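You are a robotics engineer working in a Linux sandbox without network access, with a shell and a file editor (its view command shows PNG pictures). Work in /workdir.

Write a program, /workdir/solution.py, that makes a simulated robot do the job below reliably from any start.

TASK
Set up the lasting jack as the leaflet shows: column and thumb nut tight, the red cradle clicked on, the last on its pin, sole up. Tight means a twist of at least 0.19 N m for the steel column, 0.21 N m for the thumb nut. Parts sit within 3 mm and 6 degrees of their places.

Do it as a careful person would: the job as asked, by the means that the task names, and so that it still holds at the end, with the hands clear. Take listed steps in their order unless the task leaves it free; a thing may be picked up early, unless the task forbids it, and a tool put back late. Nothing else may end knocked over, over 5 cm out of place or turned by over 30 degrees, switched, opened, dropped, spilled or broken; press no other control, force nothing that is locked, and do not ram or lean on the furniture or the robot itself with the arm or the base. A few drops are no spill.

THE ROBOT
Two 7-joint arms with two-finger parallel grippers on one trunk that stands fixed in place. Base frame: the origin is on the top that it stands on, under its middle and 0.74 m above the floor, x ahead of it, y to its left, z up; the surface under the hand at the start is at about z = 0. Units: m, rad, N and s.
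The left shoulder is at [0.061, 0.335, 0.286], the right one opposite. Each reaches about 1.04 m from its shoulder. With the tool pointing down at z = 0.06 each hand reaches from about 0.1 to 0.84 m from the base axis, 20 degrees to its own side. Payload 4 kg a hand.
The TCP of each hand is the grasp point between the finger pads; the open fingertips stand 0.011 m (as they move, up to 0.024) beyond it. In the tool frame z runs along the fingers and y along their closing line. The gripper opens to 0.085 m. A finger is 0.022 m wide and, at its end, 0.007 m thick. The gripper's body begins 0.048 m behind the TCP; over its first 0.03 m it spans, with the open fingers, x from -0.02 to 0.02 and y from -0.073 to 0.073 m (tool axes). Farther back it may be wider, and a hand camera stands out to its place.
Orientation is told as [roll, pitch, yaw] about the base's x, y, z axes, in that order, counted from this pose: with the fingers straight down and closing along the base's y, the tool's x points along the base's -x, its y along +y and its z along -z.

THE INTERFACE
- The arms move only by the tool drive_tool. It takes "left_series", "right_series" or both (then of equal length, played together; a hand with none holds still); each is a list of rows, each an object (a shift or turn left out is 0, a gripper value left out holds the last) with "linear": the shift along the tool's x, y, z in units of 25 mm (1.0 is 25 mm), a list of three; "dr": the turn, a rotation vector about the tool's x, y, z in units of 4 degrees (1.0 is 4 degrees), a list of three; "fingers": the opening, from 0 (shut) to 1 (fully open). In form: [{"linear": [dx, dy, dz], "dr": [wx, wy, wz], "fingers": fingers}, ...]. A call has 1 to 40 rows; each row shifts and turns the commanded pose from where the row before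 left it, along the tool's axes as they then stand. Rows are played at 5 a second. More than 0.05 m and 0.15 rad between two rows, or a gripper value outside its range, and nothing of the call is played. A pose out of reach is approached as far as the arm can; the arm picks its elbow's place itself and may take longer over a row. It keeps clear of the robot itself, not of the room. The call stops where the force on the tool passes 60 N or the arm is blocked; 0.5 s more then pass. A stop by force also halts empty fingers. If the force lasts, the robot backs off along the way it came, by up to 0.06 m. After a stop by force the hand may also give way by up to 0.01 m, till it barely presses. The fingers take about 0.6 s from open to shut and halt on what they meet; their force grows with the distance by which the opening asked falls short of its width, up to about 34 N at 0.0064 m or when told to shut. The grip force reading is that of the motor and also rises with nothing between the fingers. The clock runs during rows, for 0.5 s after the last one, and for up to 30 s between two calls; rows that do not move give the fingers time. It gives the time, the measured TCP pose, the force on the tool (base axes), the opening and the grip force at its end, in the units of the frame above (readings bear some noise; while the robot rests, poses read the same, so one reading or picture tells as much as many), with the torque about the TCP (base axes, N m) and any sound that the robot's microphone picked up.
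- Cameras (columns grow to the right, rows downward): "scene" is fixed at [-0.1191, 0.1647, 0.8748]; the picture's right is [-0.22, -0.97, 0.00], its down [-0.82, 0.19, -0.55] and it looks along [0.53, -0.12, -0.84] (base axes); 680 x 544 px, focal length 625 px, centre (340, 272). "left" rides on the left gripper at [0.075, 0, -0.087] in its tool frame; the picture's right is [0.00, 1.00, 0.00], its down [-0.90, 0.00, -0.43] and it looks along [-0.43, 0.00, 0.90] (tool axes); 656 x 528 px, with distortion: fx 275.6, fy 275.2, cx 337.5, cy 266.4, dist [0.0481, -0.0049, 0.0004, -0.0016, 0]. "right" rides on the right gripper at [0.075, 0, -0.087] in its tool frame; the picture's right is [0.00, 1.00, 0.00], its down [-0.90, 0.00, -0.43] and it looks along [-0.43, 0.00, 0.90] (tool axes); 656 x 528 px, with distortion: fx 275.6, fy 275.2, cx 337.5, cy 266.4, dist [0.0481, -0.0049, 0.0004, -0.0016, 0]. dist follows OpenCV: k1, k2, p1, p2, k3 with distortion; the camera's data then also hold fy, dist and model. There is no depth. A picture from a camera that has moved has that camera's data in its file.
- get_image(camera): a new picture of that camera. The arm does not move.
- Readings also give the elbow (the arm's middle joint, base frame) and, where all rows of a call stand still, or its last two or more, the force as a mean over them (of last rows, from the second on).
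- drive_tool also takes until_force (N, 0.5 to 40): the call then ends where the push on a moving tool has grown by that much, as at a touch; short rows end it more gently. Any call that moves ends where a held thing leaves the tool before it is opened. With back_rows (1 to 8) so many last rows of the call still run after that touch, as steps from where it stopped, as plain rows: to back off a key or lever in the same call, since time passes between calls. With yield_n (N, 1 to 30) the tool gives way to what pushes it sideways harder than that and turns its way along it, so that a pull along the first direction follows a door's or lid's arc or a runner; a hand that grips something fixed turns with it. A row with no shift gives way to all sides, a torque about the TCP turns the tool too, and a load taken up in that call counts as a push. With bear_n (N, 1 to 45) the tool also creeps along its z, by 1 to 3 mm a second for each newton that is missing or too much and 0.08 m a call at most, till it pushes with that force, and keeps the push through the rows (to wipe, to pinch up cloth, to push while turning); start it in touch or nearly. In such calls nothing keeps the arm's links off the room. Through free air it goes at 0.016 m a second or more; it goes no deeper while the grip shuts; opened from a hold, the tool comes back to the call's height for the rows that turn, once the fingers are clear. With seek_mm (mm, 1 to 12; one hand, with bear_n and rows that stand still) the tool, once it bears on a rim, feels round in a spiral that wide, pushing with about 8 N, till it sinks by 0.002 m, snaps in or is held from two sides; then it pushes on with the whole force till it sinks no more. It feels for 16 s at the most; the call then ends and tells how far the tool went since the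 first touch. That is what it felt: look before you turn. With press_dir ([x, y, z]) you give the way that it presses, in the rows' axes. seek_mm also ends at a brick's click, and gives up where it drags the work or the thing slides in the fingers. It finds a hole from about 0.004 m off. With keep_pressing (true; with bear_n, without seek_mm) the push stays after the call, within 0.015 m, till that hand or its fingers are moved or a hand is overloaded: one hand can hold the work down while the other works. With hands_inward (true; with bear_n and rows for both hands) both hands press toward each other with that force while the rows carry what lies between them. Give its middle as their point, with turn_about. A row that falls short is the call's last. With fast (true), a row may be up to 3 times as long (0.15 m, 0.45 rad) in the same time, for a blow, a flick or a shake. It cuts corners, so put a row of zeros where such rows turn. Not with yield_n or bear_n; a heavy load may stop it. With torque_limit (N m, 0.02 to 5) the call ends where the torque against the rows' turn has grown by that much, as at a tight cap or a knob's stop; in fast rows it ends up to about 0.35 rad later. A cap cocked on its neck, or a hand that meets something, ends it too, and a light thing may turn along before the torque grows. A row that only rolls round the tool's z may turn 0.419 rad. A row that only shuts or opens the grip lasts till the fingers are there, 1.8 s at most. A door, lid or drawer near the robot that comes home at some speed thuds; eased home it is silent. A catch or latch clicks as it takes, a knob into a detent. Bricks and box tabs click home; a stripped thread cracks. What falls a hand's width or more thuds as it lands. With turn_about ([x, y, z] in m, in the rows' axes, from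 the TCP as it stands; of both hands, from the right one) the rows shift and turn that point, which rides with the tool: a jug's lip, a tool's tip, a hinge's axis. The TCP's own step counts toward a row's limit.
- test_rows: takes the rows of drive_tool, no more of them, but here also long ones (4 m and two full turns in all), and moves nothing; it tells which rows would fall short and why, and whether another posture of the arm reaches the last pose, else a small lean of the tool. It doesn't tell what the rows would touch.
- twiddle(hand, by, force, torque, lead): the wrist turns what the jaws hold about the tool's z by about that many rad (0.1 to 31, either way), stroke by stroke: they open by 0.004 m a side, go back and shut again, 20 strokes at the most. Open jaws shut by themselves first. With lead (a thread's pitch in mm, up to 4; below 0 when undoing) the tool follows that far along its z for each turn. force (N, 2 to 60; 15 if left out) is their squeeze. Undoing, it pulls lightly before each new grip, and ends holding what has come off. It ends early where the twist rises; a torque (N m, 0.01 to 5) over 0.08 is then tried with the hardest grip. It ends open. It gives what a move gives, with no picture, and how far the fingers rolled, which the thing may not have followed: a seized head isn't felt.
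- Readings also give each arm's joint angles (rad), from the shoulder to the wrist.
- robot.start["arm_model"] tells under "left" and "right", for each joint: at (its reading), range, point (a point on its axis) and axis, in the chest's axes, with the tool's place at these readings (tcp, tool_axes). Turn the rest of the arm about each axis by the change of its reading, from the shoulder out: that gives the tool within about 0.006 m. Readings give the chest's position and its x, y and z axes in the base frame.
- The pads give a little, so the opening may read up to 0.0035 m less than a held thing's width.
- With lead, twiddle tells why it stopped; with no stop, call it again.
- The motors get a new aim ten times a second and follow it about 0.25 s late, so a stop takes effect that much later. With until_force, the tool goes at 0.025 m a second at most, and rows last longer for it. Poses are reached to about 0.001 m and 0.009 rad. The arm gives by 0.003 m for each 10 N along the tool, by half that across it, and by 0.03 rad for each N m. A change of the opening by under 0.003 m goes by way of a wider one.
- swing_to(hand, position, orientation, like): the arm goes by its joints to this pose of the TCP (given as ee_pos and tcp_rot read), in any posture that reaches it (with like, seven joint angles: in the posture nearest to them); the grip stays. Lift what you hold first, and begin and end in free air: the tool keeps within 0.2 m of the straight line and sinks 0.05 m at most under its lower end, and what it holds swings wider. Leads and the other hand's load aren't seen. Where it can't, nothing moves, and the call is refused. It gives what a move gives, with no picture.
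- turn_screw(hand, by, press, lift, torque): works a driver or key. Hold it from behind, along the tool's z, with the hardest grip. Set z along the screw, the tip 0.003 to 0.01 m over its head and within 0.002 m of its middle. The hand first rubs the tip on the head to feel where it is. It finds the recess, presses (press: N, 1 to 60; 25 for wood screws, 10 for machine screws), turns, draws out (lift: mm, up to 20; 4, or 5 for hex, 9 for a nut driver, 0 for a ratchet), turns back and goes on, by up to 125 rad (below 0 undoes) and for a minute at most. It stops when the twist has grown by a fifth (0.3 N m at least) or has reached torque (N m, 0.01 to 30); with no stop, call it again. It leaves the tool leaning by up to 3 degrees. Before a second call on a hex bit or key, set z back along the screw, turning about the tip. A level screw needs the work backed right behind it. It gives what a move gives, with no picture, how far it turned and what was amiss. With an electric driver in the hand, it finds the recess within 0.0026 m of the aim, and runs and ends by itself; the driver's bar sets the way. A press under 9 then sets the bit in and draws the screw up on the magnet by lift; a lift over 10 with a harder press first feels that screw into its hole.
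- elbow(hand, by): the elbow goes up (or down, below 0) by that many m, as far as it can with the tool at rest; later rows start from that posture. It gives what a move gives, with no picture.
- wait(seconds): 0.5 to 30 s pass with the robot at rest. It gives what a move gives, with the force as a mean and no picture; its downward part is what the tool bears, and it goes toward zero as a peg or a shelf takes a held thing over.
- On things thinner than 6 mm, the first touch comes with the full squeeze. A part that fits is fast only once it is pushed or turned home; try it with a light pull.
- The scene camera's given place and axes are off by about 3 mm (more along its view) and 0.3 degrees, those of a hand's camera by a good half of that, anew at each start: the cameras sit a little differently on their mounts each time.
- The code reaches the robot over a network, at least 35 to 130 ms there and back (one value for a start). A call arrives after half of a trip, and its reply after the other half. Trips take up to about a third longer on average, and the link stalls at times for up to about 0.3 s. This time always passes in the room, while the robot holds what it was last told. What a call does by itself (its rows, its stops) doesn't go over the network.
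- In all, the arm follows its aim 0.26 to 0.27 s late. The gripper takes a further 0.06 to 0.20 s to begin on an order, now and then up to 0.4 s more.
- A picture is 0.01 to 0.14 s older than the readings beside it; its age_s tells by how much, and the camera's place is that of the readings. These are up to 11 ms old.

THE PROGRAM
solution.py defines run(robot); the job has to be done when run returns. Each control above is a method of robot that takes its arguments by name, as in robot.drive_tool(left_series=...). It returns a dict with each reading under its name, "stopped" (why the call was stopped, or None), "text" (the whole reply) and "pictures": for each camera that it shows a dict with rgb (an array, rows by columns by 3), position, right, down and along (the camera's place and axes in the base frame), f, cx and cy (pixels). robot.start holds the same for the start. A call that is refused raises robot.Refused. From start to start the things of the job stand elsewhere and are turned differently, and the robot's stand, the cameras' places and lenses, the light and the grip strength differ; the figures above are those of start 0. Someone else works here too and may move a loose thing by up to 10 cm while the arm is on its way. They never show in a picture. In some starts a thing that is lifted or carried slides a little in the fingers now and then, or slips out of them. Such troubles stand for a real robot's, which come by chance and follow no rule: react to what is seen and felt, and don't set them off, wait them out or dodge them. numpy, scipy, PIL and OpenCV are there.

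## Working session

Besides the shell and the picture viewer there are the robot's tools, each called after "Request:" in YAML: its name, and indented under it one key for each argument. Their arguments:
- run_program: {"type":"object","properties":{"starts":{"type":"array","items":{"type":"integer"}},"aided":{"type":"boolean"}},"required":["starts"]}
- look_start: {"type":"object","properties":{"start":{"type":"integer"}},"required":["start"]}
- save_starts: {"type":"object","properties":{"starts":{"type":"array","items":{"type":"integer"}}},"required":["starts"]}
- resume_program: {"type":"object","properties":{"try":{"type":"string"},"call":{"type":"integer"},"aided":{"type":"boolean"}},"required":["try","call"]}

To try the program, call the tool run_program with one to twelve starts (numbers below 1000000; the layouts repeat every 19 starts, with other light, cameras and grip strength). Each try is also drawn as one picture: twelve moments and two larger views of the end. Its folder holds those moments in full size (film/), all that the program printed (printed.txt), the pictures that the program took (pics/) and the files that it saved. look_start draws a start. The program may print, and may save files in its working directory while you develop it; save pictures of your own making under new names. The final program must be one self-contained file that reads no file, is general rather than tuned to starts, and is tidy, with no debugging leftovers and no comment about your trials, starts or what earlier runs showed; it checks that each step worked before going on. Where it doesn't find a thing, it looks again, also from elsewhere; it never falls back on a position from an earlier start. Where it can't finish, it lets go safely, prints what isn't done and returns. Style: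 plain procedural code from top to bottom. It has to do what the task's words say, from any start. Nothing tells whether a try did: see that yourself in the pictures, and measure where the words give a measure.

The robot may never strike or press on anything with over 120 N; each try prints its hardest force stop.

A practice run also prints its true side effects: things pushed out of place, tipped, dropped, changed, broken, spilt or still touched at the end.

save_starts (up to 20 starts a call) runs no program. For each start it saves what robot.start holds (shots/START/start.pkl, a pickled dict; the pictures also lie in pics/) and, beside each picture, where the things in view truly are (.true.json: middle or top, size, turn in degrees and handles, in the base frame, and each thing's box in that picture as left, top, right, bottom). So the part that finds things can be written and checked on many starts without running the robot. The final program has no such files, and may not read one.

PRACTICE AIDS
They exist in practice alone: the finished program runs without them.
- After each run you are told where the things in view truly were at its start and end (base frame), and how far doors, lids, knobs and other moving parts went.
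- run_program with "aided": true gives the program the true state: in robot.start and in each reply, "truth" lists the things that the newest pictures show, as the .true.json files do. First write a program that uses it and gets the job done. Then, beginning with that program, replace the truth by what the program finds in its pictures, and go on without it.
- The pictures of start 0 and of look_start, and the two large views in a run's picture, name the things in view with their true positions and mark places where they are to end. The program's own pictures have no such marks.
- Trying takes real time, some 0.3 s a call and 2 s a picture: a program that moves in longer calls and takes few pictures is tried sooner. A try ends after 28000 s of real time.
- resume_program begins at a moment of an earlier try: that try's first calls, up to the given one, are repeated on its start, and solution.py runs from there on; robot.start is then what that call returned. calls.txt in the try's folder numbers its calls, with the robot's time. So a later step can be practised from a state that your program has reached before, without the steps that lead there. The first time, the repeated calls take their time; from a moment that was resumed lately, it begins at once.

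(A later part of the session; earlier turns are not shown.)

```bash
cd /workdir; cat src/c_see.py
```

```text
# ---------------------------------------------------------------- pictures

CAMERA_AT = np.array([0.075, 0.0, -0.087])
CAMERA_AXES = pose(turn=(0, -np.arctan2(0.4305, 0.9026), 0)) @ spin(np.pi / 2)


def take_picture(camera):
    """A picture with its camera's data, with the parts of it that the robot hides marked."""
    if camera in HANDS:
        drive(camera, [{}] * 2)
    given = call("get_image", camera=camera)["pictures"][camera]
    axes = squared_up(np.column_stack([given["right"], given["down"], given["along"]]))
    place = pose(given["position"], axes)
    if camera in HANDS:
        place[:3, 3] = tool(camera)[:3, 3] + axes @ CAMERA_AXES[:3, :3].T @ CAMERA_AT
    rgb = cv2.GaussianBlur(given["rgb"].astype(np.float32), (0, 0), 0.7) + 4
    picture = dict(camera=camera, place=place, rgb=rgb, maps={}, bend=np.array(given.get("dist", np.zeros(5))),
                   focal=np.array([given["f"], given.get("fy", given["f"])]),
                   middle=np.array([given["cx"], given["cy"]]))

    red, green, blue = cv2.split(np.log(rgb[::4, ::4]))
    woody = (np.abs(red - green - 0.3) < 0.16) & (np.abs(green - blue - 0.36) < 0.2) & (green > 3.7)
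    if woody.mean() > 0.15 or (camera, "wood") not in ROOM:
        ROOM[camera, "wood"] = np.median(rgb[::4, ::4][woody], 0) if woody.any() else np.array([125, 96, 70])
    picture["wood"] = ROOM[camera, "wood"]

    picture["hidden"] = np.zeros(rgb.shape[:2], np.uint8)
    hide_robot(picture)
    return picture


def hide_robot(picture):
    """Marks the robot in the picture, except where it is only the background of a brightly coloured load."""
    view = inverse(picture["place"])
    loads = [centre(grip["name"], held_pose(hand)) for hand, grip in HELD.items()
             if MODEL[grip["name"]]["colour"] not in ("steel", "black")]
    depth = np.linalg.norm(apply(view, loads[0])) + 0.02 if loads else np.inf
    balls = np.vstack([stand_balls()] + [limb_balls(forward(hand, joints(hand))[1]) for hand in HANDS])
    pieces = [point + 1.08 * radius * GLOBE for point, radius in zip(apply(view, balls[:, :3]), balls[:, 3])
              if point[2] > 0.3 * np.linalg.norm(point)]
    pieces += [apply(view @ tool(hand) @ box, LATTICE * (np.array(half) + 0.7 * padding))
               for hand in HANDS for box, half, padding in hand_boxes(opening(hand))]
    for piece in pieces:
        cover(picture, piece[np.linalg.norm(piece, axis=1) < depth])


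LATTICE = np.reshape(np.meshgrid(*[np.linspace(-1, 1, 7)] * 3), (3, -1)).T
SQUARE = LATTICE[LATTICE[:, 2] == 0, :2]
GLOBE = unit(LATTICE[np.abs(LATTICE).max(1) == 1][::3])


def cover(picture, local):
    """Marks as hidden what lies within the outline of these points (in the camera's frame)."""
    local = local[(local[:, 2] > 0.4 * np.linalg.norm(local, axis=1)) & (local[:, 2] > 0.012)]
    if len(local) > 2:
        cv2.fillConvexPoly(picture["hidden"], cv2.convexHull(pixels(picture, local).round().astype(np.int32)), 1)


def screened(picture, pieces=()):
    """The picture with the leaflet and these pieces, each a cloud of points, marked as hidden too."""
    picture = dict(picture, hidden=picture["hidden"].copy())
    if "leaflet" in WHERE:
        pieces = [*pieces, apply(WHERE["leaflet"], MODEL["leaflet"]["cloud"] * (1.02, 1.04, 1.02))]
    for piece in pieces:
        cover(picture, apply(inverse(camera_pose(picture)), piece))
    return picture


def camera_pose(picture):
    return picture["place"] @ MOUNT.get(picture["camera"], np.eye(4))


def pixels(picture, local):
    """Where points of the camera's frame appear."""
    depth = np.maximum(local[..., 2], 0.3 * np.linalg.norm(local, axis=-1))
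    x, y = local[..., 0] / depth, local[..., 1] / depth
    k1, k2, p1, p2, k3 = picture["bend"]
    r2 = x * x + y * y
    grow = 1 + r2 * (k1 + r2 * (k2 + r2 * k3))
    bent = [x * grow + 2 * p1 * x * y + p2 * (r2 + 2 * x * x), y * grow + p1 * (r2 + 2 * y * y) + 2 * p2 * x * y]
    return np.stack(bent, -1) * picture["focal"] + picture["middle"]


def seen_at(picture, pixel, height):
    """The point at this height that a pixel shows, or None."""
    flat = cv2.undistortPoints(np.reshape((pixel - picture["middle"]) / picture["focal"], (1, 1, 2)),
                               np.eye(3), picture["bend"]).ravel()
    C = camera_pose(picture)
    ray = C[:3, :3] @ np.r_[flat, 1]
    return C[:3, 3] + ray * (height - C[2, 3]) / ray[2] if ray[2] < -0.2 else None


def sample(image, at, outside=0.0):
    shape = at.shape[:-1] + image.shape[2:]
    if not at.size:
        return np.zeros(shape, np.float32)
    flat = np.reshape(at, (-1, at.shape[-2], 2)).astype(np.float32)
    return cv2.remap(image, flat, None, cv2.INTER_LINEAR, borderValue=outside).reshape(shape)


def shown(picture, at):
    return sample(picture["hidden"], at, outside=1) == 0


def ramp(value, low, high):
    return np.clip((value - low) / (high - low), 0, 1)


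def colour_map(picture, colour):
    """How much each pixel looks like a material, judged against the bench's wood."""
    if colour not in picture["maps"]:
        red, light, blue = cv2.split(np.log(picture["rgb"] / picture["wood"]).astype(np.float32))
        redder, yellower = red - light, light - blue
        colder = -redder - yellower
        picture["maps"][colour] = {
            "wood": lambda: ramp(np.abs(redder), 0.2, 0.1) * ramp(np.abs(yellower), 0.3, 0.15),
            "pine": lambda: ramp(light - cv2.blur(light, (15, 15)), -0.15, -0.4) * ramp(np.abs(redder), 0.3, 0.2),
            "green": lambda: ramp(redder, -0.15, -0.3) * ramp(yellower, -0.05, 0.2),
            "red": lambda: ramp(redder, 0.2, 0.5) * ramp(yellower, 0.3, 0.1),
            "brass": lambda: ramp(yellower - 0.8 * redder, 0.12, 0.35) * ramp(redder, -0.27, -0.17),
            "blue": lambda: ramp(colder, 0.65, 0.85),
            "steel": lambda: ramp(colder, 0.22, 0.42) * ramp(colder, 0.85, 0.7) * ramp(light, -0.8, -0.5),
            "black": lambda: ramp(colder, 0.85, 0.72) * np.maximum(
                ramp(light, -0.1, -0.35) * ramp(colder, 0.15, 0.35),
                ramp(light, -0.9, -1.25) * ramp(colder, -0.35, -0.2)),
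        }[colour]()
    return picture["maps"][colour]


# ---------------------------------------------------------------- matching a model to pictures

def unhidden(model, points, eye, front):
    """Which points the model's own faces leave in sight of the eye."""
    corners = model["corners"][front]
    u_side, v_side, to_eye = corners[:, 1] - corners[:, 0], corners[:, 2] - corners[:, 0], eye - corners[:, 0]
    rays = points - eye
    det = rays @ np.cross(v_side, u_side).T + 1e-30
    lever = np.cross(to_eye, u_side)
    u, v = rays @ np.cross(v_side, to_eye).T / det, rays @ lever.T / det
    along = (v_side * lever).sum(1) / det
    limit = 1 - 0.0007 / np.linalg.norm(rays, axis=1)
    return ~((u >= 0) & (v >= 0) & (u + v <= 1) & (along > 0) & (along < limit[:, None])).any(1)


def outline(model, picture, placed):
    """The edge samples in sight when the model stands at `placed` in the camera's frame.

    Gives their numbers, pixels and normals in the picture, and which faces are turned to the camera.
    """
    eye = inverse(placed)[:3, 3]
    front = (model["normals"] * (eye - model["corners"][:, 0])).sum(1) > 0
    one, two = front[model["pair"].T]
    index = np.flatnonzero((one != two) | (one & model["crease"]))
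    index = index[unhidden(model, model["edge"][index], eye, front)]
    at = pixels(picture, apply(placed, model["edge"][index]))
    along = unit(pixels(picture, apply(placed, model["edge"][index] + 1e-4 * model["tangent"][index])) - at)
    return index, at, np.c_[-along[:, 1], along[:, 0]], front


def edge_offsets(picture, at, normals, reach):
    """How far along its normal each point is from the likeliest edge, and how clear that edge is."""
    steps = np.arange(-reach - 1, reach + 1.01, 0.5)
    profile = sample(picture["rgb"], at[:, None] + normals[:, None] * steps[:, None]) / picture["wood"][1]
    slope = np.linalg.norm(profile[:, 2:] - profile[:, :-2], axis=2)
    steps = steps[2:-2]
    peak = (slope[:, 1:-1] >= slope[:, :-2]) & (slope[:, 1:-1] >= slope[:, 2:])
    best = np.argmax(np.sqrt(slope[:, 1:-1]) * peak * np.exp(-(steps / reach) ** 2), 1)
    row = np.arange(len(at))
    before, top, after = slope[row, best], slope[row, best + 1], slope[row, best + 2]
    finer = np.clip(0.5 * (before - after) / np.minimum(before - 2 * top + after, -1e-9), -0.5, 0.5)
    return steps[best] + 0.5 * finer, ramp(top * peak[row, best], 0.03, 0.11)


def fit_edges(name, pictures, placed, spread, reaches):
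    """The values x that lay the model's edges on those of the pictures.

    placed(x, picture) is the model's pose in the camera's frame; x is expected within `spread` of zero.
    """
    model, spread = MODEL[name], np.array(spread, float)
    x = np.zeros(len(spread))
    for reach in reaches:
        slopes, misses, weights = [], [], []
        for picture in pictures:
            index, at, normals, _ = outline(model, picture, placed(x, picture))
            keep = shown(picture, at + 2 * normals) & shown(picture, at - 2 * normals)
            if keep.sum() < 5:
                continue
            points, at, normals = model["edge"][index[keep]], at[keep], normals[keep]
            offsets, clear = edge_offsets(picture, at, normals, reach)
            moved = [pixels(picture, apply(placed(x + step, picture), points)) for step in 1e-5 * np.eye(len(x))]
            slopes.append(((np.array(moved) - at) * normals).sum(2).T / 1e-5)
            misses.append(offsets)
            weights.append(clear * (0.2 if picture["camera"] == "scene" else 1))
        if not slopes:
            break
        J, miss, weight = np.vstack(slopes), np.concatenate(misses), np.concatenate(weights)
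        step = np.zeros(len(x))
        for scale in (1.0, 0.5, 0.3, 0.3):
            w = weight / (1 + ((miss - J @ step) / (scale * reach)) ** 2) / reach
            step = np.linalg.solve(J.T * w @ J + np.diag(spread ** -2.0), J.T * w @ miss - x / spread ** 2)
        x = x + step
    return x


ON_BENCH = (0.02, 0.02, 1e-5, 1e-5, 1e-5, 0.2)
LOOSE = (0.01, 0.01, 0.004, 0.08, 0.08, 0.1)


def refine(name, T, pictures, spread=ON_BENCH, reaches=(5, 3, 2, 1.5), axes=np.eye(3)):
    """The pose near T that fits the pictures best; `spread` is its freedom along and about the axes."""
    pivot = pose(centre(name, T), axes)

    def moved(x):
        return pivot @ pose(x[:3], x[3:]) @ inverse(pivot) @ T

    fitted = moved(fit_edges(name, pictures, lambda x, p: inverse(camera_pose(p)) @ moved(x), spread, reaches))
    return fitted @ spin(-turn_between(T, fitted)[2]) if MODEL[name]["round"] else fitted


def probes(name, T, picture):
    """Pixels that should have the part's colour, pixels beside them that should not, and its edges."""
    model = MODEL[name]
    placed = inverse(camera_pose(picture)) @ T
    index, at, normals, front = outline(model, picture, placed)
    # Upright steel faces mirror the bench, so only those turned upward show the steel's colour.
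    painted = front & ((model["normals"] @ T[2, :3] > 0.4) | (model["colour"] != "steel"))
    skin = model["skin"][painted[model["on_face"]]][:150]
    skin = skin[unhidden(model, skin, inverse(placed)[:3, 3], front)]
    one, two = painted[model["pair"][index].T]
    beside = (at + normals * np.where(one, 2.5, -2.5)[:, None])[one != two]
    return pixels(picture, apply(placed, skin)), beside, at, normals


def colour_match(name, picture, inside, beside):
    """How well the colours agree with the probes; these may be stacked for many shifts."""
    image = colour_map(picture, MODEL[name]["colour"])
    means = []
    for at, doubt in ((inside, 0.0), (beside, 0.5)):
        free = shown(picture, at)
        means.append(((sample(image, at) * free).sum(-1) + 3 * doubt) / (free.sum(-1) + 3))
    return means[0] * (1 - means[1])


def agreement(name, T, pictures):
    """How well the pictures bear out this pose, from 0 to 1."""
    total, weight = 0.0, 1e-9
    for picture in pictures:
        inside, beside, at, normals = probes(name, T, picture)
        free = shown(picture, at)
        if free.sum() < max(10, 0.25 * len(at)):
            continue
        offsets, clear = edge_offsets(picture, at[free], normals[free], 2.5)
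        edges = np.mean(clear * ramp(np.abs(offsets), 1.8, 0.7))
        colours = edges if name == "holder" else colour_match(name, picture, inside, beside)
        share = free.mean() ** 2 / gap(camera_pose(picture), T) ** 2
        total, weight = total + share * np.sqrt(edges * colours), weight + share
    return total / weight


def best_fit(name, T, pictures, spread=ON_BENCH, axes=np.eye(3)):
    """Refines the pose and tries jumps from there, as edges can lock onto their neighbours; gives pose and worth."""
    def fitted(start):
        result = refine(name, start, pictures, spread, (7, 5, 3, 2, 1.5), axes)
        return result, agreement(name, result, pictures)

    def jumps(start):
        found = [pose(size * axes[:, k]) for k in range(3) if spread[k] > 0.003 for size in (0.007, -0.007)]
        if spread is ON_BENCH and MODEL[name]["size"] > 0.1:
            # A long part may also have been matched end for end, or too far along.
            middle = pose(apply(start, MODEL[name]["boxes"][0][0][:3, 3]))
            found += [pose(size * start[:3, 0] * (1, 1, 0)) @ middle @ spin(turn) @ inverse(middle)
                      for size in (0, 0.017, -0.017) for turn in (0, np.pi) if size or turn]
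        return [jump @ start for jump in found]

    best = fitted(T)
    for _ in range(3):
        if best[1] > 0.72:
            break
        other = max(map(fitted, jumps(best[0])), key=lambda f: f[1])
        if other[1] < best[1] + 0.03:
            break
        best = other
    return best


def best_views(point, pictures, count):
    """The pictures that show the place from nearest."""
    ring = point + 0.015 * GLOBE[::6]
    rated = [(shown(p, pixels(p, apply(inverse(camera_pose(p)), ring))).mean()
              / np.linalg.norm(camera_pose(p)[:3, 3] - point), i) for i, p in enumerate(pictures)]
    return [pictures[i] for worth, i in sorted(rated, reverse=True)[:count] if worth > 0.5]


def resting_poses(name):
    """The ways in which the part can lie on a flat top, the one it was set out in first."""
    model = MODEL[name]
    facets = ConvexHull(model["vertices"]).equations
    heights = -(facets[:, :3] @ model["centre"] + facets[:, 3])
    feet = model["centre"] + facets[:, :3] * heights[:, None]
    stable = (feet @ facets[:, :3].T + facets[:, 3]).max(1) < 2e-5
    # The spacer is the same both ways up, and the pin doesn't come to stand on its tip.
    poses, downs = [np.eye(4)], [-UP, UP] if name in ("spacer", "pin") else [-UP]
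    for facet in facets[stable][np.argsort(heights[stable])]:
        n = facet[:3]
        if all(abs(n[2] - m[2]) > 0.1 if model["round"] else n @ m < 0.95 for m in downs):
            downs.append(n)
            axis = np.cross(n, -UP) if n[2] < 0.999 else np.array([1.0, 0, 0])
            poses.append(pose((0, 0, -facet[3]), unit(axis) * np.arccos(np.clip(-n[2], -1, 1))))
    return poses


def on_bench(point, border=0.0):
    if "bench" not in ROOM:
        return True
    local = apply(inverse(WHERE["plate"]), point)[..., :2]
    return np.all((local > ROOM["bench"][0] + border) & (local < ROOM["bench"][1] - border), axis=-1)


def patches(name, pictures):
    """Patches that have the part's colour and about its size: the two clearest at each place."""
    model, found = MODEL[name], []
    # Known things of the same colour are left out; the rails and studs on the plate are of steel.
    alike = [apply(T @ box, LATTICE * half) for other, T in WHERE.items()
             for k, (box, half) in enumerate(MODEL[other]["boxes"])
             if other != name and ("steel" if other == "plate" and k else MODEL[other]["colour"]) == model["colour"]]
    for picture in pictures:
        mask = (colour_map(picture, model["colour"]) > 0.5) & (screened(picture, alike)["hidden"] == 0)
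        _, _, stats, middles = cv2.connectedComponentsWithStats(mask.astype(np.uint8))
        for (left, top, width, height, area), middle in zip(stats[1:], middles[1:]):
            point = seen_at(picture, middle, 0.015) if area > 8 else None
            if point is None or not on_bench(point, -0.03):
                continue
            scale = np.linalg.norm(point - camera_pose(picture)[:3, 3]) / picture["focal"][0]
            share = np.sqrt(area) * scale / model["size"]
            # The holder has the bench's colour; it gives itself away by its small dark hole.
            if 0.12 < share < 1.5 and (name != "holder" or share < 0.28 and area > 0.36 * max(width, height) ** 2):
                whole = shown(picture, (left - 2, top - 2) + (SQUARE + 1) / 2 * (width + 3, height + 3)).mean()
                found.append((whole ** 4 * np.sqrt(area), point, picture, middle))
    chosen = []
    for patch in sorted(found, key=lambda f: -f[0]):
        if sum(np.linalg.norm(patch[1] - other[1]) < 0.02 + 0.2 * model["size"] for other in chosen) < 2:
            chosen.append(patch)
    return [(picture, middle) for _, _, picture, middle in chosen]


def lying_at(picture, pixel, height):
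    """The point that a pixel shows, if it is this high over the bench or over a flat top of the jack."""
    for name in ("column", "slide", "plate"):
        if name in DONE or name == "plate" and "bench" in ROOM:
            box, half = MODEL[name]["boxes"][0]
            point = seen_at(picture, pixel, apply(WHERE[name] @ box, half * UP)[2] + height)
            if np.all(np.abs(apply(inverse(WHERE[name] @ box), point)[:2]) < half[:2] + 0.003):
                return point
    return seen_at(picture, pixel, height)


def guesses(name, picture, middle, rest):
    """Rough poses in which the part, resting so on the bench or on the plate, would make this patch; best first."""
    model, found = MODEL[name], []
    plain = model["round"] and abs(rest[2, 2]) > 0.99
    for yaw in [0] if plain else np.arange(0, np.pi / 2 if name == "holder" else 2 * np.pi, np.pi / 12):
        T = spin(yaw) @ rest
        up = model["normals"][model["on_face"]] @ T[2, :3] > (0.4 if model["colour"] == "steel" else -0.3)
        heart = apply(T, model["skin"][up].mean(0))
        point = (seen_at if name == "plate" else lying_at)(picture, middle, heart[2])
        T = pose(point - heart) @ T
        shift = np.zeros(2)
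        if name == "holder":
            worth = agreement(name, T, [picture])
        else:
            inside, beside, at, _ = probes(name, T, picture)
            for share in (0.2, 0.05):
                shifts = shift + SQUARE * share * np.ptp(at, axis=0).max()
                worths = colour_match(name, picture, inside + shifts[:, None], beside + shifts[:, None])
                worth, shift = worths.max(), shifts[worths.argmax()]
        moved = seen_at(picture, middle + shift, point[2])
        if moved is not None and worth > 0.15:
            found.append((worth, pose(moved - point) @ T))
    return [T for _, T in sorted(found, key=lambda f: -f[0])]


def find(name, pictures, rests=(np.eye(4),), ruled_out=()):
    """Searches the pictures for a part; gives its likeliest pose and how well that agrees."""
    def views_of(T):
        return best_views(centre(name, T), pictures, 3)

    def promise(T):
        if name == "holder":
            return agreement(name, T, views_of(T))
        return np.mean([colour_match(name, p, *probes(name, T, p)[:2]) for p in views_of(T)] or [0])

    fitted, places = [], patches(name, pictures)
    for rest in rests:
        rough = [T for picture, middle in places for T in guesses(name, picture, middle, rest)[:4]
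                 if not taken(name, centre(name, T), ruled_out)]
        for T in sorted(rough, key=promise, reverse=True)[:10 if len(rests) == 1 else 4]:
            fitted.append(refine(name, T, views_of(T), ON_BENCH, (7, 5, 3, 2)))
    fitted = sorted(fitted, key=lambda T: agreement(name, T, views_of(T)), reverse=True)[:3]
    return max((best_fit(name, T, views_of(T)) for T in fitted), key=lambda f: f[1], default=(None, 0.0))


def taken(name, point, ruled_out):
    """Whether this place is ruled out, or known to be filled by the robot's stand or another thing."""
    balls = np.vstack([stand_balls(), as_balls(np.reshape(ruled_out, (-1, 3)), 0.025)])
    return np.any(np.linalg.norm(balls[:, :3] - point, axis=1) < balls[:, 3] - 0.005) or any(
        np.all(np.abs(apply(inverse(T @ box), point)) < 0.8 * half)
        for other, T in WHERE.items() if other not in (name, "leaflet") for box, half in MODEL[other]["boxes"])


# ---------------------------------------------------------------- the bench

def map_bench(pictures):
    """Finds the bench's edges, the leaflet and the wall behind it from where wood is seen; tells whether it did."""
    cell, plate = 0.005, WHERE["plate"]
    ticks = np.arange(-1, 1.001, cell)
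    grid = apply(plate, np.stack(np.meshgrid(ticks, ticks, [0.0]), -1)[:, :, 0])
    wood = np.zeros(grid.shape[:2], np.float32)
    for picture in pictures:
        at = pixels(picture, apply(inverse(camera_pose(picture)), grid))
        wood = np.maximum(wood, sample(colour_map(picture, "wood"), at) * shown(picture, at))
    solid = cv2.morphologyEx((wood > 0.9).astype(np.uint8), cv2.MORPH_OPEN, np.ones((7, 7)))
    _, labels, stats, _ = cv2.connectedComponentsWithStats(solid)
    top = labels == 1 + np.argmax(stats[1:, 4])
    spans = [ticks[top.sum(axis) * cell > 0.2] for axis in (0, 1)]
    ROOM["bench"] = np.array([[span[0] for span in spans], [span[-1] for span in spans]])

    x, y = np.meshgrid(*[np.arange(-55, 56) * cell] * 2)
    best = (-np.inf, None)
    for yaw in np.radians(np.arange(-60, 61, 3)):
        across, deep = np.abs(x * np.cos(yaw) + y * np.sin(yaw)), y * np.cos(yaw) - x * np.sin(yaw)
        foot = (across < 0.21) & (deep > -0.096) & (deep < -0.03)
        front = (across < 0.21) & (deep < -0.096) & (deep > -0.13)
        sides = (across > 0.21) & (across < 0.245) & (deep > -0.096) & (deep < -0.03)
        fit = cv2.filter2D(wood, -1, (front / front.sum() + sides / sides.sum()) / 2 - foot / foot.sum())
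        row, column = np.unravel_index(fit.argmax(), fit.shape)
        if fit.max() > best[0]:
            best = (fit.max(), plate @ pose((ticks[column], ticks[row], 0), (0, 0, yaw)))
    if best[0] < 0.55:
        return False
    WHERE["leaflet"] = refine("leaflet", best[1], pictures, (0.01, 0.01, 1e-5, 1e-5, 1e-5, 0.04))
    pictures[:] = map(screened, pictures)
    wall = -plate[:3, 1]
    ROOM["planes"] = np.array([np.r_[UP, 0], np.r_[wall, ROOM["bench"][1, 1] - wall @ plate[:3, 3]]])
    return True
```

```bash
cd /workdir; cat src/d_look.py
```

```text
# ---------------------------------------------------------------- looking around

SURE = 0.36  # the agreement from which on a pose is believed
SIGHT = unit(np.array([-0.2, 0.0, 1.0]))  # in the tool frame: the middle of the view past the fingers


def leaning(azimuth, tilt, yaw):
    """A tool orientation: pointing down at this yaw, then tilted to point toward the azimuth."""
    return pose(turn=tilt * np.array([np.sin(azimuth), -np.cos(azimuth), 0])) @ spin(yaw) @ DOWN


ORIENTATIONS = [leaning(azimuth, tilt, yaw) for tilt in (0, 0.45, 0.9)
                for azimuth in np.arange(8 if tilt else 1) * np.pi / 4 for yaw in np.arange(12) * np.pi / 6]


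def ready(hand):
    """Opens this hand and gets the other arm out of the way, unless that holds a part."""
    if OTHER[hand] not in HELD:
        park(OTHER[hand])
    if opening(hand) < OPEN - 0.003:
        set_fingers(hand, OPEN)


def parked_arm(hand):
    return arm_balls(hand, PARKED, OPEN)


def look(hand, target, distance, cost):
    """A list with a picture of the target from the cheapest orientation that is free to take, if there is one."""
    balls = obstacles(hand, other_arm=None if OTHER[hand] in HELD else parked_arm(OTHER[hand]))
    packed = pack(hand_boxes(OPEN))
    screens = balls[(np.linalg.norm(balls[:, :3] - target, axis=1) > 0.05) & (balls[:, 2] > 0.05)]
    for R in sorted(ORIENTATIONS, key=cost):
        sight = R[:3, :3] @ SIGHT
        T = pose(target - distance * sight) @ R @ pose(-CAMERA_AT)
        along = np.clip((target - screens[:, :3]) @ sight, 0, distance)
        if (np.linalg.norm(target - along[:, None] * sight - screens[:, :3], axis=1) - screens[:, 3]).min() < 0.015:
            continue
        for q in postures(hand, T, (0.0, 0.3, -0.3)):
            if T[2, 3] > 0.06 and arm_gap(hand, q, packed, balls) > 0.03:
                ready(hand)
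                travel(hand, q)
                return [take_picture(hand)]
    return []


def look_again(target, distance, earlier, across=None):
    """A picture of the target from a direction unlike those of the earlier ones: from above, or across an axis."""
    sights = [unit(target - camera_pose(picture)[:3, 3]) for picture in earlier]

    def remoteness(hand):
        return (np.linalg.norm(target[:2] - ARM[hand]["shoulder"][:2])
                + 0.25 * (np.abs(joints(hand) - PARKED).max() < 0.15))

    def cost(hand, R):
        sight = R[:3, :3] @ SIGHT
        likeness = sum(max(0, 0.6 - np.linalg.norm(sight - other)) for other in sights)
        return 0.3 * apart(R, tool(hand)) + 8 * likeness + (2 * R[2, 2] if across is None else 6 * abs(sight @ across))

    for hand in sorted(HANDS, key=remoteness):
        pictures = hand not in HELD and look(hand, target, distance, lambda R: cost(hand, R))
        if pictures:
            return pictures
    return []


def look_at_load(holder):
    """A list with a picture of a held part by the other hand, taken across the holder's own line of sight."""
    hand, T = OTHER[holder], tool(holder)
    target = centre(HELD[holder]["name"], held_pose(holder))
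    own = unit(target - apply(T, CAMERA_AT))
    # The fingers hide a small part from their two sides.
    hiding = T[:3, 1] * (MODEL[HELD[holder]["name"]]["size"] < 0.1)

    def cost(R):
        return abs(R[:3, :3] @ SIGHT @ own) + 0.6 * abs(R[:3, :3] @ SIGHT @ hiding) + 0.1 * apart(R, tool(hand))

    return look(hand, target, 0.24, cost) or look(hand, target, 0.31, cost)


def overview(hand, shift=0.0):
    """Pictures of the whole bench from this hand, taken from well above all that can stand on it."""
    ready(hand)
    pictures = []
    for eye, azimuth, tilt, yaw in (((0.48, 0.20, 0.50), -0.13, 0.64, np.pi), ((0.45, 0.14, 0.48), -0.5, 0.17, np.pi),
                                    ((0.30, 0.14, 0.50), -2.3, 0.15, np.pi), ((0.30, 0.27, 0.50), 1.6, 0.5, 4.2)):
        side = SIDE[hand]
        T = pose((eye[0] - shift, side * (eye[1] - shift), eye[2])) @ leaning(side * azimuth, tilt, side * yaw)
        for q in postures(hand, T @ pose(-CAMERA_AT)):
            travel(hand, q)
            pictures.append(screened(take_picture(hand)))
            break
    return pictures


def calibrate(pictures):
    """Fits the plate's pose and the cameras' mounts together."""
    cameras = HANDS + ("scene",)

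    def mount(x, camera):
        return pose(*x[3 + 6 * cameras.index(camera):][:6].reshape(2, 3))

    def plate(x):
        return WHERE["plate"] @ pose((x[0], x[1], 0), (0, 0, x[2]))

    spread = np.r_[0.005, 0.005, 0.03, np.repeat([0.002, 0.003, 0.002, 0.003, 0.004, 0.006], 3)]
    x = fit_edges("plate", pictures, lambda x, p: inverse(p["place"] @ mount(x, p["camera"])) @ plate(x),
                  spread, (8, 5, 3, 2, 1.5, 1.5))
    WHERE["plate"] = plate(x)
    MOUNT.update({camera: mount(x, camera) for camera in cameras})


def find_workplace():
    """Finds the plate, the leaflet and the bench's edges and calibrates the cameras; gives the pictures taken."""
    park("left")
    pictures = [take_picture("scene")]
    for shift in (0.0, 0.06, -0.04):
        pictures += overview("right", shift) + overview("left", shift)
        T, worth = find("plate", pictures)
        if worth < 0.3:
            continue
        WHERE["plate"] = T
        if not map_bench(pictures):
            continue
        heading, close = np.arctan2(T[1, 0], T[0, 0]), []
        for hand in HANDS:
            for distance, tilt, yaw in ((0.27, 0, -np.pi / 2), (0.3, 0.45, np.pi), (0.27, 0, np.pi / 2)):
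                wanted = leaning(-SIDE[hand] * np.pi / 2, tilt, heading + yaw)
                close += look(hand, apply(T, PLATE_TOP * UP), distance, lambda R: apart(R, wanted))
        pictures += map(screened, close)
        calibrate(pictures)
        if agreement("plate", WHERE["plate"], close) > SURE:
            return pictures
        MOUNT.clear()
    raise Trouble("the plate and the leaflet were not both found")


def survey():
    """Finds out where everything stands."""
    for hand in HANDS:
        glide(hand, raised(tool(hand), max(0.0, 0.36 - tool(hand)[2, 3])), 0.04)
    pictures = find_workplace()
    for name in ("last", "cradle", "slide", "column", "nut", "pin", "spacer", "holder"):
        T, worth = find(name, pictures)
        if worth > SURE:
            WHERE[name] = T
        elif name in ORDER:
            MISSING[name] = (WHERE["plate"] if T is None else T)[:3, 3]


def lose(name):
    MISSING[name] = centre(name, WHERE.pop(name)) * (1, 1, 0)


def in_full_view(name, picture):
    """Whether the picture shows the part's place from near by, with nothing in front of it."""
    view, distance = inverse(camera_pose(picture)), gap(camera_pose(picture), WHERE[name])
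    at = pixels(picture, apply(view @ WHERE[name], MODEL[name]["cloud"]))
    others = np.vstack([apply(view @ T, MODEL[other]["cloud"]) for other, T in WHERE.items() if other != name])
    others = pixels(picture, others[np.linalg.norm(others, axis=1) < distance])
    covered = np.all((others > at.min(0)) & (others < at.max(0)), axis=1).any()
    return distance < 0.45 and shown(picture, at).mean() > 0.9 and not covered


def review(pictures, but):
    """Notes the loose parts that the pictures no longer show at their places."""
    for name in ORDER:
        if name in WHERE and name not in DONE and name != but and len(SETBACKS) < 4:
            matches = [colour_match(name, picture, *probes(name, WHERE[name], picture)[:2])
                       for picture in pictures if in_full_view(name, picture)]
            if matches and max(matches) < 0.1:
                lose(name)


def on_its_way(name, pictures):
    """The part's likeliest pose on the line along which it is fitted, and how well that agrees."""
    views, best = best_views(centre(name, seat(name)), pictures, 3), (seat(name), 0.0)
    for height in np.arange(0, ENTRY[name] + 0.002, 0.004):
        T = refine(name, raised(seat(name), height), views, (4e-4, 4e-4, 0.004, 0.005, 0.005, 0.03), (3, 2, 1.5))
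        worth = agreement(name, T, views)
        if worth > best[1] + 0.04:
            best = (T, worth)
    return best


def ring_marks(T, picture):
    """How clearly the picture shows the groove and the edge of the knurling round a column that lies at T."""
    eye = apply(inverse(T), camera_pose(picture)[:3, 3])
    angles = np.arctan2(eye[1], eye[0]) + np.linspace(-0.9, 0.9, 19)
    rings = np.vstack([np.c_[0.016 * np.cos(angles), 0.016 * np.sin(angles), np.full(19, z)] for z in (0.018, 0.0515)])
    at, higher = (pixels(picture, apply(inverse(camera_pose(picture)) @ T, rings + z * UP)) for z in (0, 0.001))
    offsets, clear = edge_offsets(picture, at, unit(higher - at), 3)
    return np.mean(clear * ramp(np.abs(offsets), 2.5, 1.5) * shown(picture, at))


def which_way_round(name, T, views):
    """Tells the two ends of the column or the nut apart by close views from the side; gives its pose and worth."""
    close = []
    for _ in range(2):
        close += look_again(centre(name, T), 0.2, close, T[:3, 2])
    close += views[:2 - len(close)]
    turned = T @ pose((0, 0, MODEL[name]["vertices"][:, 2].max()), (np.pi, 0, 0))
    return max((best_fit(name, U, close) for U in (T, turned)),
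               key=lambda f: f[1] + (name == "column") * sum(ring_marks(f[0], picture) for picture in close))


def examine(name, T, views):
    """Settles from close views how a part lies; gives its pose and how well that agrees."""
    T, worth = best_fit(name, T, views)
    if name in THREAD and worth > SURE:
        T, from_side = which_way_round(name, T, views)
        worth = (worth + from_side) / 2
    if box_gap(T, pack(part_boxes(name, np.eye(4))), standing_things()) < 0.01:
        # It may be propped up by its neighbour.
        propped, better = best_fit(name, T, views, LOOSE)
        if better > agreement(name, T, views) + 0.06 and apply(propped, MODEL[name]["vertices"])[:, 2].min() > -0.002:
            return propped, better
    return T, worth


def look_at_unseen(pictures):
    """A list with a picture of a wide patch of the bench that none of these pictures shows, if there is one."""
    ticks = [np.arange(low + 0.02, high, 0.03) for low, high in ROOM["bench"].T]
    cells = apply(WHERE["plate"], np.reshape(np.meshgrid(*ticks, [0.01]), (3, -1)).T)
    cells = cells[np.any(np.abs(apply(inverse(WHERE["leaflet"]), cells)[:, :2]) > (0.22, 0.11), axis=1)]
    for picture in map(screened, pictures):
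        local = apply(inverse(camera_pose(picture)), cells)
        cells = cells[~shown(picture, pixels(picture, local)) | (np.linalg.norm(local, axis=1) > 0.7)]
    crowd = (np.linalg.norm(cells[:, None] - cells, axis=2) < 0.12).sum(1)
    for cell in cells[np.argsort(-crowd * RANDOM.uniform(0.2, 1, len(cells)))[:25]]:
        picture = look_again(cell, 0.35, [])
        if picture:
            return picture
    return []


def sweeps(near, pictures):
    """Yields ever wider views: the place where a part was last known, the whole bench, its hidden corners."""
    yield look_again(near + 0.02 * UP, 0.3, [])
    yield look_again(near + 0.02 * UP, 0.4, pictures)
    for hand in HANDS:
        yield overview(hand, RANDOM.uniform(-0.04, 0.06))
    for _ in range(6):
        yield look_at_unseen(pictures)


def search(name):
    """Looks for a part until it is found, following up each likely sighting with close views."""
    rests, pictures, examined = resting_poses(name), [], []
    for stage, more in enumerate(sweeps(MISSING[name], pictures)):
        pictures += more
        for _ in range(5 if more else 0):
            places = [centre(name, T) for T, _ in examined]
            T, worth = max(find(name, pictures, rests, places), on_its_way(name, pictures), key=lambda f: f[1])
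            if worth < (0.42 if stage < 3 else 0.3) or any(gap(T, other) < 0.005 for other, _ in examined):
                break
            views = [p for p in best_views(centre(name, T), pictures, 3) if gap(camera_pose(p), T) < 0.45]
            closer = look_again(centre(name, T), 0.3, views) if len(views) < 2 else []
            pictures += closer
            if not closer:
                examined.append(examine(name, T, views) if views else (T, 0.0))
                if examined[-1][1] > 0.5:
                    break
        T, worth = max(examined, key=lambda f: f[1], default=(None, 0.0))
        if worth > (0.5 if stage < 5 else SURE):
            WHERE[name] = T
            del MISSING[name]
            review(pictures, name)
            return
    raise Trouble(f"the {name} was not found")
```

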